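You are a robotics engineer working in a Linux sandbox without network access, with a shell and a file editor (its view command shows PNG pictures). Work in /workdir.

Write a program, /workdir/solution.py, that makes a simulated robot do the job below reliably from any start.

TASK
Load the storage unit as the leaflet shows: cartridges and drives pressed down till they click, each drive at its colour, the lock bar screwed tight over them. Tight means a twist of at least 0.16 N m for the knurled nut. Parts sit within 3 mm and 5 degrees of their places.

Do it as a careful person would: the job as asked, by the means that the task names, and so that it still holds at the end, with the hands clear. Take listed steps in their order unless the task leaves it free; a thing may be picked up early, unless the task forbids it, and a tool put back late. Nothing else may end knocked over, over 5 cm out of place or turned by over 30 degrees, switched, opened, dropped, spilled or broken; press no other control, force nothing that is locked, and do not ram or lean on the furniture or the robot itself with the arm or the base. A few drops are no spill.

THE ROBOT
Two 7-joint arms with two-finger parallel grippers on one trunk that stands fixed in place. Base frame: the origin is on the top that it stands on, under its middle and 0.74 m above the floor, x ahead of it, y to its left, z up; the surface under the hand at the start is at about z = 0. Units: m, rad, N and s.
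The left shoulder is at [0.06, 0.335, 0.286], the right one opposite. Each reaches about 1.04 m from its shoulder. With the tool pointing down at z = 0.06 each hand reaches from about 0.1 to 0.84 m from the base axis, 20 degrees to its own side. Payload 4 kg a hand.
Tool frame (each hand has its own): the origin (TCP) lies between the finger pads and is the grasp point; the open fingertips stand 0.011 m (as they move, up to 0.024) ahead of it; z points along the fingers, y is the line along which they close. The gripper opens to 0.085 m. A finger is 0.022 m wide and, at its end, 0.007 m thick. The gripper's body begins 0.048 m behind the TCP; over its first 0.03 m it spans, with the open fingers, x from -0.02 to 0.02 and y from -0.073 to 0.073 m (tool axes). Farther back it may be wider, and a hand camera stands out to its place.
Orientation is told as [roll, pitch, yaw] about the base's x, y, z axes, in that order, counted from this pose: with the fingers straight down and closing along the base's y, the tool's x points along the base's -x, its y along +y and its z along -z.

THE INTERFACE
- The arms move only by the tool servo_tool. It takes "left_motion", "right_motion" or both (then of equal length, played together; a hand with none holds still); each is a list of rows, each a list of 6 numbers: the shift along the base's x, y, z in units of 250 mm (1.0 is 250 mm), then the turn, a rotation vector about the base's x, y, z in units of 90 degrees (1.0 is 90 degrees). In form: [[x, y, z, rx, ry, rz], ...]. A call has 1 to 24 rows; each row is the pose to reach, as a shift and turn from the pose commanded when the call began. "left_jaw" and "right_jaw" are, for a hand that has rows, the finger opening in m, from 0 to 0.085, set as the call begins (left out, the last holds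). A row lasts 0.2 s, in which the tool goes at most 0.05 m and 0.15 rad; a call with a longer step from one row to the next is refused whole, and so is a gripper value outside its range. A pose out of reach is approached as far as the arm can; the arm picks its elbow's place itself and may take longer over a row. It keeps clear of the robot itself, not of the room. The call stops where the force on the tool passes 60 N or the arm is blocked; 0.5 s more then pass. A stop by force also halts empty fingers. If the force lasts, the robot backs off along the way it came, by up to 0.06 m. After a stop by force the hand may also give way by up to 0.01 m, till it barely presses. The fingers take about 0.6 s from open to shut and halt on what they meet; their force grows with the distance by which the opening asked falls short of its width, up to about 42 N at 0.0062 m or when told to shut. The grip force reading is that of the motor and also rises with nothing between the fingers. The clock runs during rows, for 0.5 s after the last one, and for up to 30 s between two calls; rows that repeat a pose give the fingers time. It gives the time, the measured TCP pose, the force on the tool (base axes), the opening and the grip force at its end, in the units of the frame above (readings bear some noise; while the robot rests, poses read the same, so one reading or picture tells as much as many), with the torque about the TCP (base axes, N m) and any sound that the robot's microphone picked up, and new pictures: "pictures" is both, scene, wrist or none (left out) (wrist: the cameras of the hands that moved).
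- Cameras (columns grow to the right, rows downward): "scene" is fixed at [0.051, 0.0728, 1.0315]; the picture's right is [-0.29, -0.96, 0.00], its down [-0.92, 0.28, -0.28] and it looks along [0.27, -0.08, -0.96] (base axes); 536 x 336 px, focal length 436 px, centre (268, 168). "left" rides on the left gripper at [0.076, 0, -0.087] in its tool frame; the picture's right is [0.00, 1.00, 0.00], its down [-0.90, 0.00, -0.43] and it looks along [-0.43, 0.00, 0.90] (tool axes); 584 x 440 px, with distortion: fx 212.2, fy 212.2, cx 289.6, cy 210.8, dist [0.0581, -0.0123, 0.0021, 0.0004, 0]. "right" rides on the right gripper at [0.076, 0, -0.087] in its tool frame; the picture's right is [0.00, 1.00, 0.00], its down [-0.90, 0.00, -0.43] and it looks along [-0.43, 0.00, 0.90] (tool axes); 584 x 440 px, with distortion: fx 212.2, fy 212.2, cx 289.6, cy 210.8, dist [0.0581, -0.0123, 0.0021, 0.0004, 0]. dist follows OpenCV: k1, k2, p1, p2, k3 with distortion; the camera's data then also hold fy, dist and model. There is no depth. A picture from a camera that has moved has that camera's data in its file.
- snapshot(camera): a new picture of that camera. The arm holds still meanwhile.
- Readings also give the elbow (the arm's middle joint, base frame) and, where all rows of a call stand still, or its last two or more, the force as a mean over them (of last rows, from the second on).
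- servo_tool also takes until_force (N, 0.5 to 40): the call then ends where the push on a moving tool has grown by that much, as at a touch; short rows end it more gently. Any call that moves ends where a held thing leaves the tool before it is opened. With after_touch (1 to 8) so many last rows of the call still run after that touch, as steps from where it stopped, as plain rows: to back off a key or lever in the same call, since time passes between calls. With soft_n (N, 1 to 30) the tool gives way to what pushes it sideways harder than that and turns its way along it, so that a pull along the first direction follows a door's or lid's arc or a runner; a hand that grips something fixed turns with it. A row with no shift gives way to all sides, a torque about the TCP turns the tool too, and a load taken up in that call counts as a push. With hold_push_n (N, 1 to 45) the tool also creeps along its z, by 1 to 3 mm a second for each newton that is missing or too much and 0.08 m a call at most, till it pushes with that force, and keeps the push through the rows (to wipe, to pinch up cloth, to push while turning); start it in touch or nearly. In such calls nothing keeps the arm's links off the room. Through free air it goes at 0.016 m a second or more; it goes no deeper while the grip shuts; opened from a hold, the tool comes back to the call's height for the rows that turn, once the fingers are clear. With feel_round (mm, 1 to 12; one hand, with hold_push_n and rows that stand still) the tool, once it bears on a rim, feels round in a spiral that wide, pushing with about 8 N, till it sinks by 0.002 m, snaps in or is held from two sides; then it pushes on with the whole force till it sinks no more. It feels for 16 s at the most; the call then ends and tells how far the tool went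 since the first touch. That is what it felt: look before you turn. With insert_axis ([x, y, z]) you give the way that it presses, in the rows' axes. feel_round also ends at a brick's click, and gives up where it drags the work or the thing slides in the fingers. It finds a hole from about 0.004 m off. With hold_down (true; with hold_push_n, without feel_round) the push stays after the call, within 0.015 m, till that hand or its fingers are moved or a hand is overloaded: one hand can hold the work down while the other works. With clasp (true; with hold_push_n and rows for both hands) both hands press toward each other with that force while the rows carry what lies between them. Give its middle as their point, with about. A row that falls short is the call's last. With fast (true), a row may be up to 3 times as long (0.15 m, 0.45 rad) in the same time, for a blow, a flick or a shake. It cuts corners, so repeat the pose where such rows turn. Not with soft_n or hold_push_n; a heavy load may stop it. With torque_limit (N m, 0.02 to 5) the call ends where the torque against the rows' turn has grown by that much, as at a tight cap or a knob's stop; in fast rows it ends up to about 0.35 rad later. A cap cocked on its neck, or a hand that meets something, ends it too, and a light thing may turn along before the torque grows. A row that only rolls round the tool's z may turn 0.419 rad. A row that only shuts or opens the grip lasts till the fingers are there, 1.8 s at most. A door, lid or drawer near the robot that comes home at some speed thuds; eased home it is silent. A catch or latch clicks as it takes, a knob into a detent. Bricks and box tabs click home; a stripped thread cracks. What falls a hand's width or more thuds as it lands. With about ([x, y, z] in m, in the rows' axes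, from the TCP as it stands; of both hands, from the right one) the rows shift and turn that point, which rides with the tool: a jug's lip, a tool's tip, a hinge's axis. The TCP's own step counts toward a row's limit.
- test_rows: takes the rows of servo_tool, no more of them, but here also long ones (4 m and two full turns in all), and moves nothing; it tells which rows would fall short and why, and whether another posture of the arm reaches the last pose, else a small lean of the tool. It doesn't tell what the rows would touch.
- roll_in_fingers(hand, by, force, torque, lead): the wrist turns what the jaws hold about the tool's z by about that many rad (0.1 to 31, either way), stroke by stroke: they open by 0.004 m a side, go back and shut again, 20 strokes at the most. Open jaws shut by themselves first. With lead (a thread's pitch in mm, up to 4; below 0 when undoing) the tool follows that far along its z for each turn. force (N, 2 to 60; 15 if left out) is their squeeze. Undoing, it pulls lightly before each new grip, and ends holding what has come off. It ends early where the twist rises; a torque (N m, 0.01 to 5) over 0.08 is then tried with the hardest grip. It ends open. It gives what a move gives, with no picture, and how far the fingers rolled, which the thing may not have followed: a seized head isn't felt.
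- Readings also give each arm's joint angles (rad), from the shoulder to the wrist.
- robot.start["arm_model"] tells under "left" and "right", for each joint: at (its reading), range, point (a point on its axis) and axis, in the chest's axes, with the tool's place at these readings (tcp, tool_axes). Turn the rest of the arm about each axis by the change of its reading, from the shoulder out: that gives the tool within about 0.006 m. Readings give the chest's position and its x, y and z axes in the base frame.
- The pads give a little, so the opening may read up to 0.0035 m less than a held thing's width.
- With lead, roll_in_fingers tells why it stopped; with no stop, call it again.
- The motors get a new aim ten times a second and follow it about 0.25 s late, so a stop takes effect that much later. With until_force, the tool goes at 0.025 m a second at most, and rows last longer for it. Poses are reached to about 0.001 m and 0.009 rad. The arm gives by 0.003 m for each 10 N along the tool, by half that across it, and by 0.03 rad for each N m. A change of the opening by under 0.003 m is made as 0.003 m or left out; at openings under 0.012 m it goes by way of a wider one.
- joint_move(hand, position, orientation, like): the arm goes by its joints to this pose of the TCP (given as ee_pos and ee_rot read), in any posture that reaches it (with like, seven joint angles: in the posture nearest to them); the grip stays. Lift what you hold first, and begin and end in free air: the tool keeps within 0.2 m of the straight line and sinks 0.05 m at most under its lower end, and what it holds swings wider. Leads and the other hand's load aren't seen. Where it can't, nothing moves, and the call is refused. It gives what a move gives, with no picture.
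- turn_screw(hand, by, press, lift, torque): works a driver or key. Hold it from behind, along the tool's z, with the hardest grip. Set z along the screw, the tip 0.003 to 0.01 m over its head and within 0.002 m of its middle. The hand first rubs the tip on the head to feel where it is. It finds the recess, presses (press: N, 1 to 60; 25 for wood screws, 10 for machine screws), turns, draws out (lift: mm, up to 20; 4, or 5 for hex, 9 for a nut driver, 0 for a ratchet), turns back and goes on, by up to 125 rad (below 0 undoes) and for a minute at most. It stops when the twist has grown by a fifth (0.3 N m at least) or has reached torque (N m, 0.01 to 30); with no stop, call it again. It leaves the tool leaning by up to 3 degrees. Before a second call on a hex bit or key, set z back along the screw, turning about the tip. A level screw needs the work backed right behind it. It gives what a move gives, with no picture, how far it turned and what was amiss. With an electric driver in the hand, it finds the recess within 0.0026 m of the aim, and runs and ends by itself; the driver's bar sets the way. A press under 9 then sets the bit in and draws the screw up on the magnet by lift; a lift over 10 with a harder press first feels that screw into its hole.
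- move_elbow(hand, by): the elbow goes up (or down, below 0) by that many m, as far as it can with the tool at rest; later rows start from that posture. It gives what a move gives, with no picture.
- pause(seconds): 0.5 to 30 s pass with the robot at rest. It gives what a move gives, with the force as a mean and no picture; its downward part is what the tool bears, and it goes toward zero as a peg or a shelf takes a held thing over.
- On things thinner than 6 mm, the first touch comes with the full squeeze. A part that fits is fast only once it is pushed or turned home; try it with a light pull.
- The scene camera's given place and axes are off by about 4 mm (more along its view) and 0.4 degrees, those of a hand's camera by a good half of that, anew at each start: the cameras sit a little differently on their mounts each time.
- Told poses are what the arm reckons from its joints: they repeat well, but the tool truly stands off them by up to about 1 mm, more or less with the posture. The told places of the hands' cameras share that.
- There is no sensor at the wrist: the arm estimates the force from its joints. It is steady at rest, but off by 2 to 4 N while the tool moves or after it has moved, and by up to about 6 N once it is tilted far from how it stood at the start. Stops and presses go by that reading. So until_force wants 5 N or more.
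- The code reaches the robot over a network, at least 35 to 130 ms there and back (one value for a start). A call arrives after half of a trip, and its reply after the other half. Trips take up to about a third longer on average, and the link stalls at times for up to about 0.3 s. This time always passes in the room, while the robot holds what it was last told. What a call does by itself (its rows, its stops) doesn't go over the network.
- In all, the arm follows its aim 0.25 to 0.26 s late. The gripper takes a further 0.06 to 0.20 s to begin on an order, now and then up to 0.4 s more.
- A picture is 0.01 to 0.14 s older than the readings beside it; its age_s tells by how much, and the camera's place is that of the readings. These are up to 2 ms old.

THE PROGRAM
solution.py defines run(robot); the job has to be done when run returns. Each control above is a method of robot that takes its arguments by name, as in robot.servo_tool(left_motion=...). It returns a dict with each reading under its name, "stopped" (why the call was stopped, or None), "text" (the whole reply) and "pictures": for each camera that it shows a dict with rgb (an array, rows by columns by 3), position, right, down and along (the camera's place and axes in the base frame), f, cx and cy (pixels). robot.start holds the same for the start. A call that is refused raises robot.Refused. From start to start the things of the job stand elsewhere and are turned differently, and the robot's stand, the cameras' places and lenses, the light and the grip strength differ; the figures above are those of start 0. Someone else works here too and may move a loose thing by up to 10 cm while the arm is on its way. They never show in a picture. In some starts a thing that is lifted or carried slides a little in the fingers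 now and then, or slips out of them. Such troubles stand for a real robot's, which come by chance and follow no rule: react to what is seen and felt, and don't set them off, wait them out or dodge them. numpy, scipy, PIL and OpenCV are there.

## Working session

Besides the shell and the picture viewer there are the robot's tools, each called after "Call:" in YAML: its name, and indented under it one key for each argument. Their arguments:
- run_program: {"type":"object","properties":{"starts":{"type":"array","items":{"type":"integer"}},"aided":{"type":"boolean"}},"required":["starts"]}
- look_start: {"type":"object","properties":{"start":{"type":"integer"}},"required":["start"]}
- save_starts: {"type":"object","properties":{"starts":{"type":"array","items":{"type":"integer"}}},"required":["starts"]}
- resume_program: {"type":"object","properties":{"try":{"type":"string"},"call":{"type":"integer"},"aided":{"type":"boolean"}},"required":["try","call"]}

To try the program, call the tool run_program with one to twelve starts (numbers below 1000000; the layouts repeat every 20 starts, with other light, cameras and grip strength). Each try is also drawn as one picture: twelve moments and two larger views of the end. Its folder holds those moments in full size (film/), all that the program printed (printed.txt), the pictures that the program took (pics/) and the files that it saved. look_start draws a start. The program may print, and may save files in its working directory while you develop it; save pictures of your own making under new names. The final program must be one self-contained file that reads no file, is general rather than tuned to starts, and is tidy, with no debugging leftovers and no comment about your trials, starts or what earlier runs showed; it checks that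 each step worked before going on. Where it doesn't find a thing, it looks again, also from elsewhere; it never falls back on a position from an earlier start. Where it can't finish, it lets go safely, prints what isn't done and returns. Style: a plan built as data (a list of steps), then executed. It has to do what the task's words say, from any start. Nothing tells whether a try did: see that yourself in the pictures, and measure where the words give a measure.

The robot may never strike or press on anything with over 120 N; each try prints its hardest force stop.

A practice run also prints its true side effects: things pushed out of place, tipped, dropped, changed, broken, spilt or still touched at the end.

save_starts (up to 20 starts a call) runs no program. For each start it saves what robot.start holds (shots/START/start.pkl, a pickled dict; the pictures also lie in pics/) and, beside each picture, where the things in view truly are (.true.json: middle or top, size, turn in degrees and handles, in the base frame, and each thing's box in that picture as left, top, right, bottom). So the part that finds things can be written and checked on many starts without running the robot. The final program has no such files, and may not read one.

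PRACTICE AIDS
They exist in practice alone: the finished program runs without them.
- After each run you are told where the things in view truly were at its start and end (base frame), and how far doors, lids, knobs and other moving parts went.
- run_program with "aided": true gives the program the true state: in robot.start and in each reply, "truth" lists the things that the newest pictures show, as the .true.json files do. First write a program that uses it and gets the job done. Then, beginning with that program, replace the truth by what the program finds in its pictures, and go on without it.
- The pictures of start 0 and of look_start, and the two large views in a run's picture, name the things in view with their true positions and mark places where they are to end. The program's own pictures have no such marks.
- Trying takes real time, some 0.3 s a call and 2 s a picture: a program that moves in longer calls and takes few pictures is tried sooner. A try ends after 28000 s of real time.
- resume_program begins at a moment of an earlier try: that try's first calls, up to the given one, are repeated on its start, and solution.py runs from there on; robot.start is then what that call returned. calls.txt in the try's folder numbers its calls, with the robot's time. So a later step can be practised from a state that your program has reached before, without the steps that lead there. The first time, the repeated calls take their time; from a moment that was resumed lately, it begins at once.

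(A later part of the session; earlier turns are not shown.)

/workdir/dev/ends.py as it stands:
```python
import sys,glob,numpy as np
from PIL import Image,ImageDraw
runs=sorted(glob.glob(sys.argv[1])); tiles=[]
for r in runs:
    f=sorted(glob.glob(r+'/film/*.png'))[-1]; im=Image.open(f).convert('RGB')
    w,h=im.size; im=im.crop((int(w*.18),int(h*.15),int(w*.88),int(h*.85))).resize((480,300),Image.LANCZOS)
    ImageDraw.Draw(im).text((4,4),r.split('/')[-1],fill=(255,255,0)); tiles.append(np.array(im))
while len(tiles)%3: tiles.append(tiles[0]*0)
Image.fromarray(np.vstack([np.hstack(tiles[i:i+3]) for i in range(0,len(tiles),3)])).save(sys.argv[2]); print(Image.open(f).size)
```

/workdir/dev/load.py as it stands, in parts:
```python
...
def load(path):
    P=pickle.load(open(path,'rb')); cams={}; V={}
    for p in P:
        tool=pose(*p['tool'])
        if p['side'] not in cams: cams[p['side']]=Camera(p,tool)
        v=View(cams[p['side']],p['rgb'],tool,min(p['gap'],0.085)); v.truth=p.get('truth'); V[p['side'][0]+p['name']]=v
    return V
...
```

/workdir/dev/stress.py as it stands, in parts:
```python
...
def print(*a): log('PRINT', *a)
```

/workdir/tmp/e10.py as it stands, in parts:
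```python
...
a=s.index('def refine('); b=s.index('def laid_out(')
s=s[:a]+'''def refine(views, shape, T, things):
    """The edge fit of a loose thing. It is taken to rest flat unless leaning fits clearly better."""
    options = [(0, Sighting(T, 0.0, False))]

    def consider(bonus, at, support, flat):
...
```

Call:
run_program:
  starts: [312,313,314,315,316,317,318,319,320,321,322,323]

```text
start 312: the program ran to its end; ended at 1377 s after 558 calls; force stops 0; side effects: none; picture: runs/039_start312/film.png
truly, at the start (base frame, m): lock bar middle [0.23, -0.2, 0.02], turned -90.0 degrees; green drive caddy middle [0.305, 0.236, 0.064], turned -90.0 degrees; red drive caddy middle [0.305, 0.34, 0.064], turned -90.0 degrees; blue drive caddy middle [0.305, 0.184, 0.064], turned -90.0 degrees; yellow drive caddy middle [0.305, 0.288, 0.064], turned -90.0 degrees; fan cartridge middle [0.418, -0.15, 0.019], turned 92.0 degrees; power cartridge middle [0.331, -0.309, 0.022], turned 15.0 degrees; knurled nut middle [0.151, 0.096, 0.013], turned 138.0 degrees; knurled nut middle [0.14, 0.272, 0.011], turned -123.0 degrees; storage case middle [0.305, 0.02, 0.078], turned -90.0 degrees; storage unit leaflet middle [0.58, 0.02, 0.133], turned -90.0 degrees; beige job board middle [0.305, 0.02, 0.008], turned -90.0 degrees
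truly, at the end (base frame, m): lock bar middle [0.305, 0.019, 0.138], turned -90.0 degrees; green drive caddy middle [0.305, 0.056, 0.074], turned -90.0 degrees; red drive caddy middle [0.305, 0.032, 0.074], turned -90.0 degrees; blue drive caddy middle [0.305, 0.008, 0.074], turned -90.0 degrees; yellow drive caddy middle [0.305, -0.016, 0.074], turned -90.0 degrees; fan cartridge middle [0.305, 0.112, 0.068], turned -90.0 degrees; power cartridge middle [0.305, -0.072, 0.068], turned -90.0 degrees; knurled nut middle [0.305, 0.08, 0.15], turned 79.0 degrees; knurled nut middle [0.305, -0.04, 0.15], turned -78.0 degrees
Done: every part is in its place and the nuts are tight.

start 313: the program ran to its end; ended at 1333 s after 586 calls; force stops 0; side effects: none; picture: runs/039_start313/film.png
truly, at the start (base frame, m): lock bar middle [0.28, -0.25, 0.02], turned -90.0 degrees; green drive caddy middle [0.355, 0.186, 0.064], turned -90.0 degrees; red drive caddy middle [0.355, 0.29, 0.064], turned -90.0 degrees; blue drive caddy middle [0.355, 0.134, 0.064], turned -90.0 degrees; yellow drive caddy middle [0.355, 0.238, 0.064], turned -90.0 degrees; fan cartridge middle [0.455, -0.1, 0.019], turned 69.0 degrees; power cartridge middle [0.39, -0.3, 0.058], turned -90.0 degrees; knurled nut middle [0.261, 0.133, 0.013], turned -142.0 degrees; knurled nut middle [0.121, 0.111, 0.007], turned -14.0 degrees; storage case middle [0.355, -0.03, 0.078], turned -90.0 degrees; storage unit leaflet middle [0.63, -0.03, 0.133], turned -90.0 degrees; beige job board middle [0.355, -0.03, 0.008], turned -90.0 degrees
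truly, at the end (base frame, m): lock bar middle [0.355, -0.03, 0.138], turned -90.0 degrees; green drive caddy middle [0.355, 0.006, 0.074], turned -90.0 degrees; red drive caddy middle [0.355, -0.018, 0.074], turned -90.0 degrees; blue drive caddy middle [0.355, -0.042, 0.074], turned -90.0 degrees; yellow drive caddy middle [0.355, -0.066, 0.074], turned -90.0 degrees; fan cartridge middle [0.355, 0.062, 0.068], turned -90.0 degrees; power cartridge middle [0.355, -0.122, 0.068], turned -90.0 degrees; knurled nut middle [0.355, 0.03, 0.15], turned -173.0 degrees; knurled nut middle [0.355, -0.09, 0.15], turned -32.0 degrees
fan: it slipped out of the fingers
blue: it slipped out of the fingers
Done: every part is in its place and the nuts are tight.

start 314: the program ran to its end; ended at 2119 s after 930 calls; force stops 0; side effects: none; picture: runs/039_start314/film.png
truly, at the start (base frame, m): lock bar middle [0.28, -0.3, 0.02], turned -90.0 degrees; green drive caddy middle [0.355, 0.136, 0.064], turned -90.0 degrees; red drive caddy middle [0.355, 0.24, 0.064], turned -90.0 degrees; blue drive caddy middle [0.355, 0.084, 0.064], turned -90.0 degrees; yellow drive caddy middle [0.355, 0.188, 0.064], turned -90.0 degrees; fan cartridge middle [0.357, -0.225, 0.058], turned 88.0 degrees; power cartridge middle [0.455, -0.328, 0.022], turned -134.0 degrees; knurled nut middle [0.122, -0.089, 0.007], turned 110.0 degrees; knurled nut middle [0.18, 0.055, 0.007], turned -45.0 degrees; storage unit leaflet middle [0.63, -0.08, 0.133], turned -90.0 degrees; storage case middle [0.355, -0.08, 0.078], turned -90.0 degrees; beige job board middle [0.355, -0.08, 0.008], turned -90.0 degrees
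truly, at the end (base frame, m): lock bar middle [0.355, -0.079, 0.138], turned -90.0 degrees; green drive caddy middle [0.355, -0.044, 0.074], turned -90.0 degrees; red drive caddy middle [0.355, -0.068, 0.074], turned -90.0 degrees; blue drive caddy middle [0.355, -0.092, 0.074], turned -90.0 degrees; yellow drive caddy middle [0.355, -0.116, 0.074], turned -90.0 degrees; fan cartridge middle [0.355, 0.012, 0.068], turned 90.0 degrees; power cartridge middle [0.355, -0.172, 0.068], turned 90.0 degrees; knurled nut middle [0.355, -0.02, 0.15], turned 79.0 degrees; knurled nut middle [0.355, -0.14, 0.15], turned -13.0 degrees
blue: it slipped out of the fingers
nut 2: it slipped out of the fingers
nut 2: the pictures of it don't agree
nut 2: the pictures of it don't agree
nut 2: the pictures of it don't agree
nut 2: the pictures of it don't agree
nut 2: the pictures of it don't agree
nut 2: the pictures of it don't agree
Done: every part is in its place and the nuts are tight.

start 315: the program ran to its end; ended at 1243 s after 516 calls; force stops 0; side effects: none; picture: runs/039_start315/film.png
truly, at the start (base frame, m): lock bar middle [0.28, -0.35, 0.02], turned -90.0 degrees; green drive caddy middle [0.355, 0.086, 0.064], turned -90.0 degrees; red drive caddy middle [0.355, 0.19, 0.064], turned -90.0 degrees; blue drive caddy middle [0.355, 0.034, 0.064], turned -90.0 degrees; yellow drive caddy middle [0.355, 0.138, 0.064], turned -90.0 degrees; fan cartridge middle [0.446, -0.334, 0.058], turned 142.0 degrees; power cartridge middle [0.399, -0.458, 0.022], turned 6.0 degrees; knurled nut middle [0.19, -0.048, 0.011], turned 91.0 degrees; knurled nut middle [0.238, -0.273, 0.013], turned 163.0 degrees; storage unit leaflet middle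 [0.63, -0.13, 0.133], turned -90.0 degrees; storage case middle [0.355, -0.13, 0.078], turned -90.0 degrees; beige job board middle [0.355, -0.13, 0.008], turned -90.0 degrees
truly, at the end (base frame, m): lock bar middle [0.355, -0.129, 0.138], turned -90.0 degrees; green drive caddy middle [0.355, -0.094, 0.074], turned -90.0 degrees; red drive caddy middle [0.355, -0.118, 0.074], turned -90.0 degrees; blue drive caddy middle [0.355, -0.142, 0.074], turned -90.0 degrees; yellow drive caddy middle [0.355, -0.166, 0.074], turned -90.0 degrees; fan cartridge middle [0.355, -0.038, 0.068], turned 90.0 degrees; power cartridge middle [0.355, -0.222, 0.068], turned -90.0 degrees; knurled nut middle [0.355, -0.19, 0.15], turned 5.0 degrees; knurled nut middle [0.355, -0.07, 0.15], turned 67.0 degrees; storage case middle [0.355, -0.13, 0.078], turned -90.0 degrees; beige job board middle [0.355, -0.13, 0.008], turned -90.0 degrees
Done: every part is in its place and the nuts are tight.

start 316: the program ran to its end; ended at 1249 s after 529 calls; force stops 0; side effects: none; picture: runs/039_start316/film.png
truly, at the start (base frame, m): lock bar middle [0.23, -0.3, 0.02], turned -90.0 degrees; green drive caddy middle [0.305, 0.136, 0.064], turned -90.0 degrees; red drive caddy middle [0.305, 0.24, 0.064], turned -90.0 degrees; blue drive caddy middle [0.305, 0.084, 0.064], turned -90.0 degrees; yellow drive caddy middle [0.305, 0.188, 0.064], turned -90.0 degrees; fan cartridge middle [0.404, -0.197, 0.02], turned 53.0 degrees; power cartridge middle [0.34, -0.35, 0.058], turned -90.0 degrees; knurled nut middle [0.183, -0.007, 0.013], turned -97.0 degrees; knurled nut middle [0.154, 0.095, 0.013], turned -175.0 degrees; storage unit leaflet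 middle [0.582, -0.116, 0.133], turned -89.0 degrees; storage case middle [0.305, -0.08, 0.078], turned -90.0 degrees; beige job board middle [0.305, -0.08, 0.008], turned -90.0 degrees
truly, at the end (base frame, m): lock bar middle [0.304, -0.079, 0.138], turned -90.0 degrees; green drive caddy middle [0.305, -0.044, 0.074], turned -90.0 degrees; red drive caddy middle [0.305, -0.068, 0.074], turned -90.0 degrees; blue drive caddy middle [0.305, -0.092, 0.074], turned -90.0 degrees; yellow drive caddy middle [0.305, -0.116, 0.074], turned -90.0 degrees; fan cartridge middle [0.305, 0.012, 0.068], turned 90.0 degrees; power cartridge middle [0.305, -0.172, 0.068], turned -90.0 degrees; knurled nut middle [0.305, -0.02, 0.15], turned -151.0 degrees; knurled nut middle [0.305, -0.14, 0.15], turned 155.0 degrees; storage unit leaflet middle [0.582, -0.116, 0.133], turned -89.0 degrees
Done: every part is in its place and the nuts are tight.

start 317: the program ran to its end; ended at 1178 s after 514 calls; force stops 0; side effects: none; picture: runs/039_start317/film.png
truly, at the start (base frame, m): lock bar middle [0.28, -0.3, 0.02], turned -90.0 degrees; green drive caddy middle [0.355, 0.136, 0.064], turned -90.0 degrees; red drive caddy middle [0.355, 0.24, 0.064], turned -90.0 degrees; blue drive caddy middle [0.355, 0.084, 0.064], turned -90.0 degrees; yellow drive caddy middle [0.355, 0.188, 0.064], turned -90.0 degrees; fan cartridge middle [0.39, -0.26, 0.058], turned -90.0 degrees; power cartridge middle [0.366, -0.406, 0.022], turned 175.0 degrees; knurled nut middle [0.268, -0.137, 0.013], turned -49.0 degrees; knurled nut middle [0.267, -0.064, 0.013], turned -119.0 degrees; storage case middle [0.355, -0.08, 0.078], turned -90.0 degrees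; storage unit leaflet middle [0.632, -0.096, 0.133], turned -90.0 degrees; beige job board middle [0.355, -0.08, 0.008], turned -90.0 degrees
truly, at the end (base frame, m): lock bar middle [0.355, -0.079, 0.138], turned -90.0 degrees; green drive caddy middle [0.355, -0.044, 0.074], turned -90.0 degrees; red drive caddy middle [0.355, -0.068, 0.074], turned -90.0 degrees; blue drive caddy middle [0.355, -0.092, 0.074], turned -90.0 degrees; yellow drive caddy middle [0.355, -0.116, 0.074], turned -90.0 degrees; fan cartridge middle [0.355, 0.012, 0.068], turned -90.0 degrees; power cartridge middle [0.355, -0.172, 0.068], turned 90.0 degrees; knurled nut middle [0.355, -0.02, 0.15], turned -176.0 degrees; knurled nut middle [0.355, -0.14, 0.15], turned 128.0 degrees; storage case middle [0.355, -0.08, 0.078], turned -90.0 degrees
Done: every part is in its place and the nuts are tight.

start 318: the program ran to its end; ended at 1246 s after 552 calls; force stops 0; side effects: none; picture: runs/039_start318/film.png
truly, at the start (base frame, m): lock bar middle [0.28, -0.2, 0.02], turned -90.0 degrees; green drive caddy middle [0.355, 0.236, 0.064], turned -90.0 degrees; red drive caddy middle [0.355, 0.34, 0.064], turned -90.0 degrees; blue drive caddy middle [0.355, 0.184, 0.064], turned -90.0 degrees; yellow drive caddy middle [0.355, 0.288, 0.064], turned -90.0 degrees; fan cartridge middle [0.463, -0.135, 0.019], turned 80.0 degrees; power cartridge middle [0.465, -0.225, 0.022], turned 105.0 degrees; knurled nut middle [0.291, 0.237, 0.013], turned 77.0 degrees; knurled nut middle [0.219, 0.139, 0.013], turned 57.0 degrees; storage unit leaflet middle [0.63, 0.02, 0.133], turned -90.0 degrees; storage case middle [0.355, 0.02, 0.078], turned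 -90.0 degrees; beige job board middle [0.355, 0.02, 0.008], turned -90.0 degrees
truly, at the end (base frame, m): lock bar middle [0.355, 0.021, 0.138], turned -90.0 degrees; green drive caddy middle [0.355, 0.056, 0.074], turned -90.0 degrees; red drive caddy middle [0.355, 0.032, 0.074], turned -90.0 degrees; blue drive caddy middle [0.355, 0.008, 0.074], turned -90.0 degrees; yellow drive caddy middle [0.355, -0.016, 0.074], turned -90.0 degrees; fan cartridge middle [0.355, 0.112, 0.068], turned -90.0 degrees; power cartridge middle [0.355, -0.072, 0.068], turned -90.0 degrees; knurled nut middle [0.355, -0.04, 0.15], turned -41.0 degrees; knurled nut middle [0.355, 0.08, 0.15], turned 26.0 degrees
Done: every part is in its place and the nuts are tight.

start 319: the program ran to its end; ended at 1234 s after 550 calls; force stops 0; side effects: none; picture: runs/039_start319/film.png
truly, at the start (base frame, m): lock bar middle [0.28, -0.25, 0.02], turned -90.0 degrees; green drive caddy middle [0.355, 0.186, 0.064], turned -90.0 degrees; red drive caddy middle [0.355, 0.29, 0.064], turned -90.0 degrees; blue drive caddy middle [0.355, 0.134, 0.064], turned -90.0 degrees; yellow drive caddy middle [0.355, 0.238, 0.064], turned -90.0 degrees; fan cartridge middle [0.464, -0.192, 0.019], turned -56.0 degrees; power cartridge middle [0.458, -0.328, 0.022], turned -78.0 degrees; knurled nut middle [0.232, -0.023, 0.013], turned 178.0 degrees; knurled nut middle [0.226, 0.104, 0.013], turned 171.0 degrees; storage unit leaflet middle [0.63, -0.03, 0.133], turned -90.0 degrees; storage case middle [0.355, -0.03, 0.078], turned -90.0 degrees; beige job board middle [0.355, -0.03, 0.008], turned -90.0 degrees
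truly, at the end (base frame, m): lock bar middle [0.355, -0.029, 0.138], turned -90.0 degrees; green drive caddy middle [0.355, 0.006, 0.074], turned -90.0 degrees; red drive caddy middle [0.355, -0.018, 0.074], turned -90.0 degrees; blue drive caddy middle [0.355, -0.042, 0.074], turned -90.0 degrees; yellow drive caddy middle [0.355, -0.066, 0.074], turned -90.0 degrees; fan cartridge middle [0.355, 0.062, 0.068], turned 90.0 degrees; power cartridge middle [0.355, -0.122, 0.068], turned 90.0 degrees; knurled nut middle [0.355, 0.03, 0.15], turned 135.0 degrees; knurled nut middle [0.355, -0.09, 0.15], turned 58.0 degrees
Done: every part is in its place and the nuts are tight.

start 320: the program ran to its end; ended at 1452 s after 651 calls; force stops 0; side effects: none; picture: runs/039_start320/film.png
truly, at the start (base frame, m): lock bar middle [0.28, -0.25, 0.02], turned -90.0 degrees; green drive caddy middle [0.355, 0.186, 0.064], turned -90.0 degrees; red drive caddy middle [0.355, 0.29, 0.064], turned -90.0 degrees; blue drive caddy middle [0.355, 0.134, 0.064], turned -90.0 degrees; yellow drive caddy middle [0.355, 0.238, 0.064], turned -90.0 degrees; fan cartridge middle [0.45, -0.128, 0.019], turned -77.0 degrees; power cartridge middle [0.458, -0.287, 0.022], turned -54.0 degrees; knurled nut middle [0.214, 0.111, 0.013], turned -146.0 degrees; knurled nut middle [0.156, 0.144, 0.007], turned 46.0 degrees; storage case middle [0.355, -0.03, 0.078], turned -90.0 degrees; storage unit leaflet middle [0.63, -0.03, 0.133], turned -90.0 degrees; beige job board middle [0.355, -0.03, 0.008], turned -90.0 degrees
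truly, at the end (base frame, m): lock bar middle [0.356, -0.031, 0.138], turned -90.0 degrees; green drive caddy middle [0.355, 0.006, 0.074], turned -90.0 degrees; red drive caddy middle [0.355, -0.018, 0.074], turned -90.0 degrees; blue drive caddy middle [0.355, -0.042, 0.074], turned -90.0 degrees; yellow drive caddy middle [0.355, -0.066, 0.074], turned -90.0 degrees; fan cartridge middle [0.355, 0.062, 0.068], turned 90.0 degrees; power cartridge middle [0.355, -0.122, 0.068], turned 90.0 degrees; knurled nut middle [0.355, 0.03, 0.15], turned -175.0 degrees; knurled nut middle [0.355, -0.09, 0.15], turned 64.0 degrees
power: it slipped out of the fingers
power: it slipped out of the fingers
power: it slipped out of the fingers
Done: every part is in its place and the nuts are tight.

start 321: the program ran to its end; ended at 1358 s after 582 calls; force stops 0; side effects: none; picture: runs/039_start321/film.png
truly, at the start (base frame, m): lock bar middle [0.28, -0.25, 0.02], turned -90.0 degrees; green drive caddy middle [0.355, 0.186, 0.064], turned -90.0 degrees; red drive caddy middle [0.355, 0.29, 0.064], turned -90.0 degrees; blue drive caddy middle [0.355, 0.134, 0.064], turned -90.0 degrees; yellow drive caddy middle [0.355, 0.238, 0.064], turned -90.0 degrees; fan cartridge middle [0.452, -0.142, 0.019], turned -85.0 degrees; power cartridge middle [0.457, -0.324, 0.022], turned -81.0 degrees; knurled nut middle [0.269, 0.276, 0.013], turned -107.0 degrees; knurled nut middle [0.227, 0.083, 0.013], turned -36.0 degrees; storage case middle [0.355, -0.03, 0.078], turned -90.0 degrees; storage unit leaflet middle [0.63, -0.03, 0.133], turned -90.0 degrees; beige job board middle [0.355, -0.03, 0.008], turned -90.0 degrees
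truly, at the end (base frame, m): lock bar middle [0.356, -0.03, 0.138], turned -90.0 degrees; green drive caddy middle [0.355, 0.006, 0.074], turned -90.0 degrees; red drive caddy middle [0.355, -0.018, 0.074], turned -90.0 degrees; blue drive caddy middle [0.355, -0.042, 0.074], turned -90.0 degrees; yellow drive caddy middle [0.355, -0.066, 0.074], turned -90.0 degrees; fan cartridge middle [0.355, 0.062, 0.068], turned 90.0 degrees; power cartridge middle [0.355, -0.122, 0.068], turned 90.0 degrees; knurled nut middle [0.355, -0.09, 0.15], turned -88.0 degrees; knurled nut middle [0.355, 0.03, 0.15], turned -76.0 degrees
power: it slipped out of the fingers
Done: every part is in its place and the nuts are tight.

start 322: the program ran to its end; ended at 1269 s after 555 calls; force stops 0; side effects: none; picture: runs/039_start322/film.png
truly, at the start (base frame, m): lock bar middle [0.28, -0.25, 0.02], turned -90.0 degrees; green drive caddy middle [0.355, 0.186, 0.064], turned -90.0 degrees; red drive caddy middle [0.355, 0.29, 0.064], turned -90.0 degrees; blue drive caddy middle [0.355, 0.134, 0.064], turned -90.0 degrees; yellow drive caddy middle [0.355, 0.238, 0.064], turned -90.0 degrees; fan cartridge middle [0.466, -0.153, 0.019], turned 33.0 degrees; power cartridge middle [0.46, -0.308, 0.022], turned -79.0 degrees; knurled nut middle [0.233, -0.112, 0.013], turned -166.0 degrees; knurled nut middle [0.225, 0.03, 0.013], turned -109.0 degrees; storage case middle [0.355, -0.03, 0.078], turned -90.0 degrees; storage unit leaflet middle [0.63, -0.03, 0.133], turned -90.0 degrees; beige job board middle [0.355, -0.03, 0.008], turned -90.0 degrees
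truly, at the end (base frame, m): lock bar middle [0.355, -0.03, 0.138], turned -91.0 degrees; green drive caddy middle [0.355, 0.006, 0.074], turned -90.0 degrees; red drive caddy middle [0.355, -0.018, 0.074], turned -90.0 degrees; blue drive caddy middle [0.355, -0.042, 0.074], turned -90.0 degrees; yellow drive caddy middle [0.355, -0.066, 0.074], turned -90.0 degrees; fan cartridge middle [0.355, 0.062, 0.068], turned -90.0 degrees; power cartridge middle [0.355, -0.122, 0.068], turned 90.0 degrees; knurled nut middle [0.355, -0.09, 0.15], turned 177.0 degrees; knurled nut middle [0.355, 0.03, 0.15], turned -144.0 degrees
Done: every part is in its place and the nuts are tight.

start 323: the program ran to its end; ended at 1176 s after 496 calls; force stops 0; side effects: none; picture: runs/039_start323/film.png
truly, at the start (base frame, m): lock bar middle [0.28, -0.2, 0.02], turned -90.0 degrees; green drive caddy middle [0.355, 0.236, 0.064], turned -90.0 degrees; red drive caddy middle [0.355, 0.34, 0.064], turned -90.0 degrees; blue drive caddy middle [0.355, 0.184, 0.064], turned -90.0 degrees; yellow drive caddy middle [0.355, 0.288, 0.064], turned -90.0 degrees; fan cartridge middle [0.39, -0.16, 0.058], turned -90.0 degrees; power cartridge middle [0.334, -0.271, 0.058], turned 24.0 degrees; knurled nut middle [0.287, 0.169, 0.013], turned 155.0 degrees; knurled nut middle [0.284, 0.328, 0.013], turned -171.0 degrees; storage case middle [0.355, 0.02, 0.078], turned -90.0 degrees; storage unit leaflet middle [0.63, 0.02, 0.133], turned -90.0 degrees; beige job board middle [0.355, 0.02, 0.008], turned -90.0 degrees
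truly, at the end (base frame, m): lock bar middle [0.355, 0.02, 0.138], turned -90.0 degrees; green drive caddy middle [0.355, 0.056, 0.074], turned -90.0 degrees; red drive caddy middle [0.355, 0.032, 0.074], turned -90.0 degrees; blue drive caddy middle [0.355, 0.008, 0.074], turned -90.0 degrees; yellow drive caddy middle [0.355, -0.016, 0.074], turned -90.0 degrees; fan cartridge middle [0.355, 0.112, 0.068], turned -90.0 degrees; power cartridge middle [0.355, -0.072, 0.068], turned 90.0 degrees; knurled nut middle [0.355, 0.08, 0.15], turned -133.0 degrees; knurled nut middle [0.355, -0.04, 0.15], turned 168.0 degrees
Done: every part is in its place and the nuts are tight.
```

```bash
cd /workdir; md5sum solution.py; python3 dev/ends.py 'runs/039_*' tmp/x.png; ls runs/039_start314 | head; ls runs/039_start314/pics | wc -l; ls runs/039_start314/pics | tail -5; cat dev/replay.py
```

```text
8cb84658395ba678f1254876e25b2cee  solution.py
(640, 400)
calls.txt
film
film.png
pics
printed.txt
solution.py
322
981_right.png
986_right.json
986_right.png
991_right.json
991_right.png
"""Views from the pictures of an unaided run (tool pose from the nominal mount)."""
import json, cv2, numpy as np
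exec(open('/workdir/dev/load.py').read())
def log(*a):
    if VERBOSE: print(*a)
VERBOSE = True
NOM = pose((0.076, 0, -0.087), Rotation.from_matrix(np.c_[(0, 1, 0), (-0.9036, 0, -0.4282), (-0.4282, 0, 0.9036)]).as_matrix())
CAM = {}
def load_view(d, name, gap=0.085):
    j = json.load(open(f'{d}/pics/{name}.json')); j['rgb'] = cv2.imread(f'{d}/pics/{name}.png')[..., ::-1]
    told = pose(j['position'], Rotation.from_matrix(np.c_[j['right'], j['down'], j['along']]).as_matrix())
    tool = told @ inverse(NOM); key = (d, name.split('_')[1])
    if key not in CAM: CAM[key] = Camera(j, tool)
    return View(CAM[key], j['rgb'], tool, gap)
def replay_bench(d, first, around):
    b = Bench.__new__(Bench); b.arms = []; b.fixed = {"table": np.eye(4), "trunk": np.eye(4)}
    b.loose, b.fitted, b.lost, b.sought, b.failures = {}, {}, {}, set(), Counter()
    f = load_view(d, first); case, s = find_case([f]); b.case = pose(case[:3, 3] * (1, 1, 0), case[:3, :3])
    vs = [load_view(d, n) for n in around]
    b.case, s = calibrate(vs + [f], b.case, []); b.place_board(vs)
    return b
```

View /workdir/tmp/x.png

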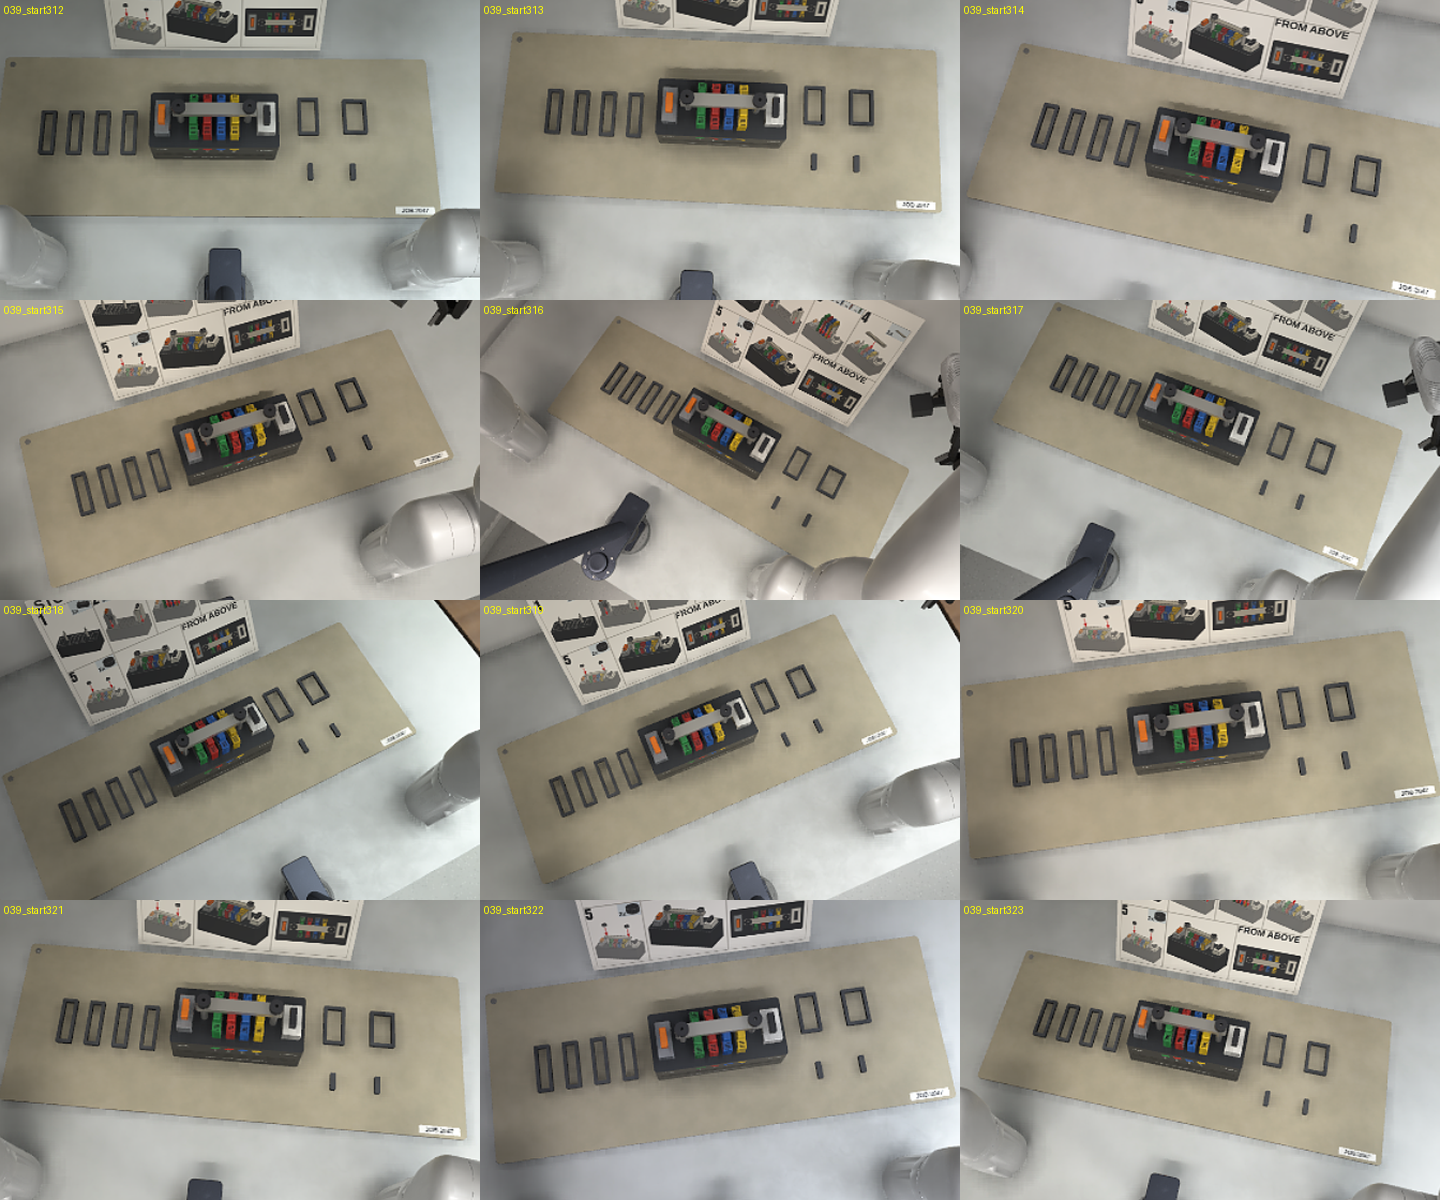

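View /workdir/runs/039_start314/film.png

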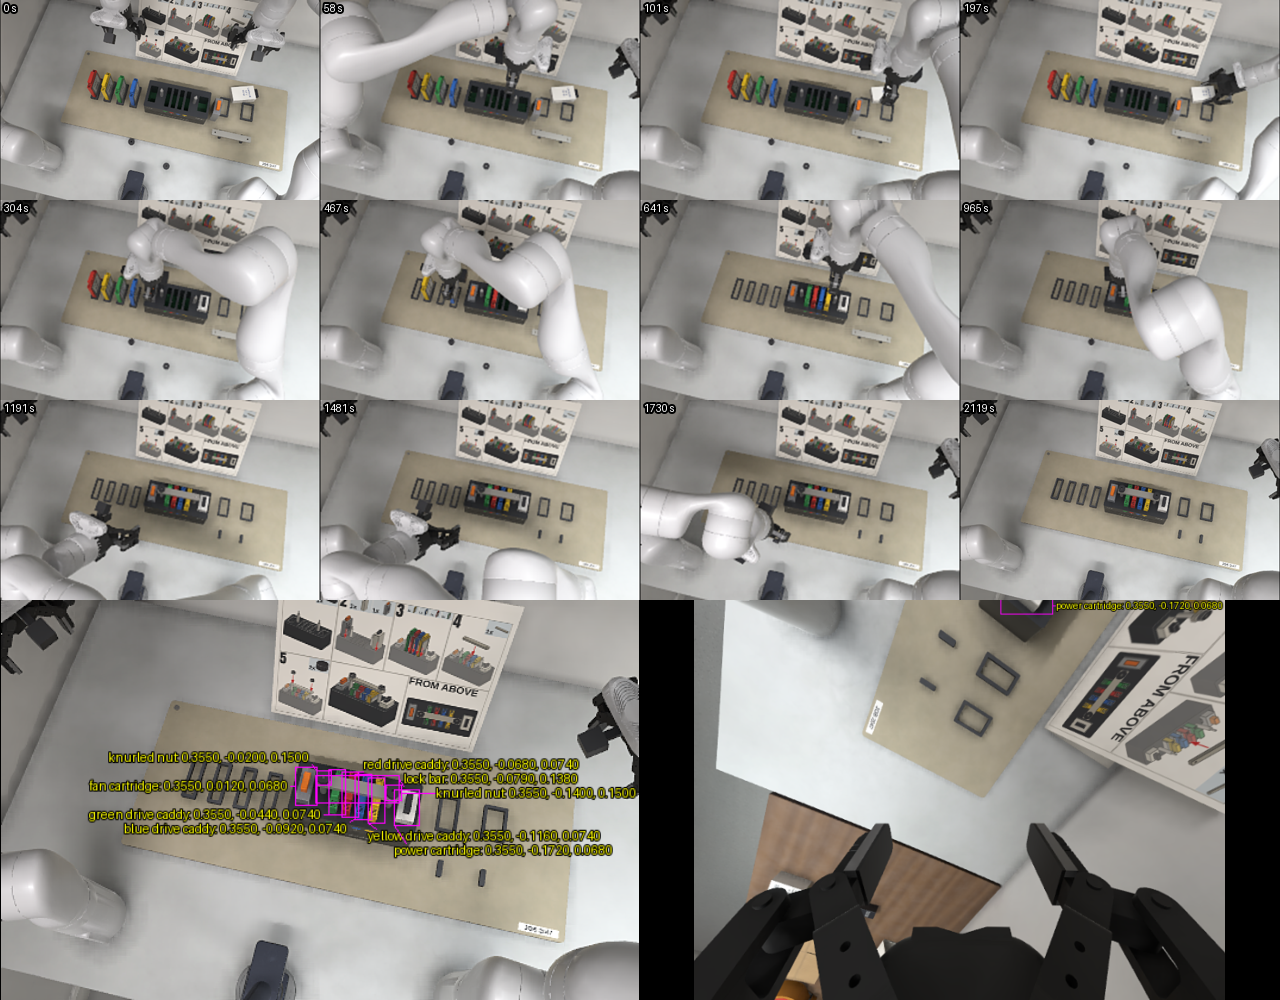

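```bash
cd /workdir && python3 - <<'E'
import json,glob,re,cv2,numpy as np
d='runs/039_start314'
calls={int(l.split()[0]):l.split() for l in open(d+'/calls.txt') if l.split()[0].isdigit()}
fs=sorted(glob.glob(d+'/pics/*.json'),key=lambda f:int(f.split('/')[-1].split('_')[0]))
for f in fs:
    n=int(f.split('/')[-1].split('_')[0]); j=json.load(open(f))
    if n in calls and 1050<float(calls[n][1])<1330 or n in calls and 1640<float(calls[n][1])<1830: print(f.split('/')[-1][:-5],calls[n][1],np.round(j['position'],3),np.round(j['along'],2))
E
```

```text
551_right 1102.8 [0.146 0.123 0.387] [ 0.2  -0.38 -0.9 ]
553_right 1104.2 [0.146 0.123 0.15 ] [ 0.2  -0.38 -0.9 ]
566_right 1149.9 [ 0.252 -0.079  0.307] [ 0.43  0.   -0.9 ]
572_right 1158.5 [0.357 0.027 0.308] [-0.01 -0.43 -0.9 ]
577_right 1165.5 [ 0.46  -0.07   0.308] [-0.43 -0.04 -0.9 ]
582_right 1173.6 [0.085 0.001 0.307] [ 0.43  0.   -0.9 ]
587_right 1181.0 [0.231 0.147 0.307] [-0.   -0.43 -0.9 ]
592_right 1192.0 [0.375 0.014 0.307] [-0.43 -0.04 -0.9 ]
598_right 1217.3 [0.181 0.076 0.413] [ 0.23 -0.27 -0.93]
600_right 1218.2 [0.18  0.076 0.184] [ 0.24 -0.27 -0.93]
606_left 1243.1 [0.08  0.06  0.362] [ 0.64 -0.11 -0.76]
608_left 1243.9 [0.079 0.06  0.164] [ 0.64 -0.12 -0.76]
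615_right 1269.3 [0.179 0.077 0.413] [ 0.24 -0.26 -0.93]
617_right 1271.7 [0.178 0.077 0.184] [ 0.25 -0.26 -0.93]
624_left 1281.5 [0.079 0.06  0.363] [ 0.64 -0.12 -0.76]
626_left 1283.2 [0.08  0.061 0.164] [ 0.64 -0.12 -0.76]
633_right 1296.3 [ 0.252 -0.079  0.308] [ 0.43  0.   -0.9 ]
638_right 1306.9 [0.356 0.026 0.307] [ 0.01 -0.43 -0.9 ]
643_right 1329.3 [ 0.46  -0.07   0.307] [-0.43 -0.04 -0.9 ]
775_left 1642.7 [0.079 0.06  0.362] [ 0.64 -0.12 -0.76]
777_left 1648.8 [0.079 0.06  0.163] [ 0.64 -0.12 -0.76]
784_right 1675.7 [ 0.252 -0.079  0.307] [ 0.43  0.   -0.9 ]
789_right 1681.1 [0.356 0.026 0.308] [ 0.   -0.42 -0.91]
794_right 1704.3 [ 0.461 -0.07   0.307] [-0.43 -0.03 -0.9 ]
799_right 1714.1 [0.179 0.077 0.413] [ 0.24 -0.26 -0.93]
801_right 1727.3 [0.179 0.077 0.184] [ 0.25 -0.26 -0.93]
808_left 1738.8 [0.08  0.061 0.362] [ 0.64 -0.12 -0.76]
810_left 1741.5 [0.079 0.062 0.163] [ 0.64 -0.13 -0.76]
816_right 1749.8 [0.181 0.077 0.412] [ 0.23 -0.26 -0.94]
818_right 1751.5 [0.18  0.076 0.185] [ 0.24 -0.25 -0.94]
824_left 1764.3 [0.08  0.06  0.362] [ 0.64 -0.12 -0.76]
826_left 1768.9 [0.079 0.06  0.164] [ 0.64 -0.12 -0.76]
833_right 1777.0 [ 0.252 -0.079  0.306] [ 0.43 -0.   -0.9 ]
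838_right 1787.2 [0.356 0.026 0.307] [ 0.   -0.42 -0.91]
844_right 1795.6 [ 0.461 -0.07   0.307] [-0.43 -0.04 -0.9 ]
849_right 1805.9 [0.177 0.078 0.412] [ 0.25 -0.27 -0.93]
851_right 1808.4 [0.177 0.076 0.185] [ 0.25 -0.26 -0.93]
857_left 1817.0 [0.08  0.06  0.363] [ 0.64 -0.12 -0.76]
859_left 1819.1 [0.079 0.06  0.162] [ 0.64 -0.12 -0.76]
866_right 1829.2 [0.178 0.077 0.413] [ 0.25 -0.26 -0.93]
```

```bash
cd /workdir && python3 - <<'E'
import cv2,numpy as np
d='runs/039_start314/pics/'
ims=[]
for n in ('553_right','587_right','600_right','608_left'):
    im=cv2.imread(d+n+'.png'); im=(255*(im/255.)**0.7).astype(np.uint8); cv2.putText(im,n,(5,20),0,0.6,(0,0,255),2); ims.append(im)
cv2.imwrite('tmp/a.png',np.vstack([np.hstack(ims[:2]),np.hstack(ims[2:])]))
E
ls runs/039_start314/pics | grep png | sort -n | head -16 | tr '\n' ' '; ls runs/039_start314/pics | grep png | sort -n | tail -22 | tr '\n' ' '; cat tmp/r300.py; sed -n '345,420p' src/c_vision.py
```

```text
000_left.png 000_right.png 000_scene.png 007_right.png 012_right.png 018_right.png 024_right.png 032_left.png 038_left.png 044_left.png 050_left.png 059_right.png 065_right.png 071_right.png 077_right.png 083_right.png 857_left.png 859_left.png 866_right.png 868_right.png 875_left.png 877_left.png 884_right.png 889_right.png 894_right.png 899_right.png 901_right.png 912_right.png 921_right.png 923_right.png 927_right.png 929_right.png 940_right.png 945_right.png 959_right.png 981_right.png 986_right.png 991_right.png exec(open('/workdir/dev/replay.py').read())
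d='runs/032_start300'
b=replay_bench(d,'007_right',['011_right','018_right','024_right'])
b.fitted={'power':pose((0,-.092,SEAT)),'fan':pose((0,.092,SEAT)),'green':pose((0,.036,SEAT))}
vs=[load_view(d,n) for n in ('401_right','406_right','411_right')]
b.track_case(vs)
place=pose((0,.012,SEAT))
print('height',b.height_in_place('red',place,vs))
print('search',b.search('red',vs,apply(b.case,place[:3,3])*(1,1,0),0.3))
if 'red' in b.loose:
    T=inverse(b.case)@b.loose['red']; print(T[:3,3]*1e3, lean(T))
VERBOSE=False
b.lose('red',b.case[:3,3])
for k in range(4):
    t0=time.time(); print('wary',b.height_in_place('red',place,vs,True),round(time.time()-t0,1))
b.search('red',vs,b.case[:3,3],0.3)
for n in ('blue','yellow','bar','nut 1','nut 2'): b.search(n,vs,b.case[:3,3],0.4,0.67)
class R: pass
r=R(); r.start=pickle.load(open('/workdir/shots/0/start.pkl','rb')); b.arms=Bench(r).arms; b.place_board(vs)
m=next(moves(b,'red',place)); print(m.purpose,m.arm.side,m.grip.kind,m.grip.merit,m.grip.tool[:3,3]*1e3,180-lean(b.loose['red']@m.grip.tool))
                chosen.append(T)
        return chosen


Sighting = namedtuple("Sighting", "pose support flat")
LEAST_SUPPORT, GOOD_SUPPORT = 0.5, 0.85
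LEANINGS = (*(turn(EX, a) for a in (20, 45, 70, 110, 135, 160)), *(turn(EY, a) for a in (30, 60, 120, 150)))
SKEWS = tuple(turn(EX, a) @ turn(EZ, b) for a in (30, 60, 90, 120, 150) for b in (35, -35, 65, -65))


def lowest(shape, T):
    return apply(T, shape.hull())[:, 2].min()


def settled(shape, T, things):
    """The nearest pose that rests flat on what is under it, or None if T clearly leans or hovers."""
    up = T[2, :3]
    axis = np.eye(3)[np.abs(up).argmax()] * np.sign(up[np.abs(up).argmax()])
    if shape.round and abs(up[2]) < 0.7:
        axis = unit(up * (1, 1, 0))
    if angle(up, axis) > (40 if shape.round else 20):
        return None
    R = swing(T[:3, :3] @ axis, EZ) @ T[:3, :3]
    T = pose(apply(T, shape.middle) - R @ shape.middle, R)
    foot, floors = lowest(shape, T), floor_under(apply(T, shape.hull()), things).round(4)
    for level in sorted(np.unique(floors), key=lambda level: abs(level - foot)):
        borne = (shape.hull()[floors == level] - shape.middle) @ R[:2].T @ spokes(16)[:, :2].T
        if abs(level - foot) < 10 * MM and borne.max(0).min() > -2 * MM:
            return shifted(T, (level - foot) * EZ)
    return None


def bearing(shape, T, things):
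    """T raised or lowered a little, so that it just bears on something."""
    poses = [shifted(T, lift * MM * EZ) for lift in np.arange(-12, 12, 0.5)]
    under = [(other, at) for other, at in things
             if other.firm or clearance(shape.hull(), poses, [(other, at)]).max() > 0]
    room = clearance(shape.hull(), poses, under)
    return poses[np.argmax(room >= min(0, room.max()) - 0.5 * MM)]


def free_fit(views, shape, T, things):
    """The edge fit of a thing that may be turned any way, begun anew nearby while it fits only fairly."""
    middle = apply(T, shape.middle)
    # A round thing looks much the same when it is tilted to the other side of the line of sight.
    starts = [T] + [twisted(T, np.r_[0, 0, 0, 0.55 * axis], middle) for axis in spokes(6) if shape.round]
    best = best_fit(views, shape, starts, things, FREE)
    for _ in range(0 if shape.round else 8):
        if 0.4 < best[1] < GOOD_SUPPORT:
            start = twisted(best[0], CHANCE.normal(size=6) * FREE / 4, middle)
            best = max(best, fit(views, shape, start, things, FREE), key=lambda f: f[1])
    return best


def refine(views, shape, T, things):
    """The edge fit of a loose thing. It is taken to rest flat unless leaning fits clearly better."""
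    options = [(0, Sighting(T, 0.0, False))]

    def consider(bonus, at, support, flat):
        sunk = -clearance(shape.hull(), at, [(other, place) for other, place in things if other.firm])[0] / MM
        if clearance(shape.middle[None], at, things)[0] >= 0:
            options.append((bonus + support - 0.05 * max(0, sunk - 1) - (sunk > 3), Sighting(at, support, flat)))

    def consider_flat(start):
        flat = settled(shape, start, things)
        if flat is not None:
            # An overturned nut shows all the edges of an upright one, and its collar besides.
            consider(0.16 + 0.12 * (shape.round and lean(flat) > 135), *fit(views, shape, flat, things, RESTING), True)

    ways_up = (T, T @ overturned(shape.high[2] / MM)) if shape.round else (T,)
    for way_up in ways_up:
        consider_flat(way_up)
    for way_up in ways_up if max(merit for merit, _ in options) < 1.03 else ():
        free, support = free_fit(views, shape, way_up, things)
        consider(0, free, support, False)
        consider_flat(free)
```

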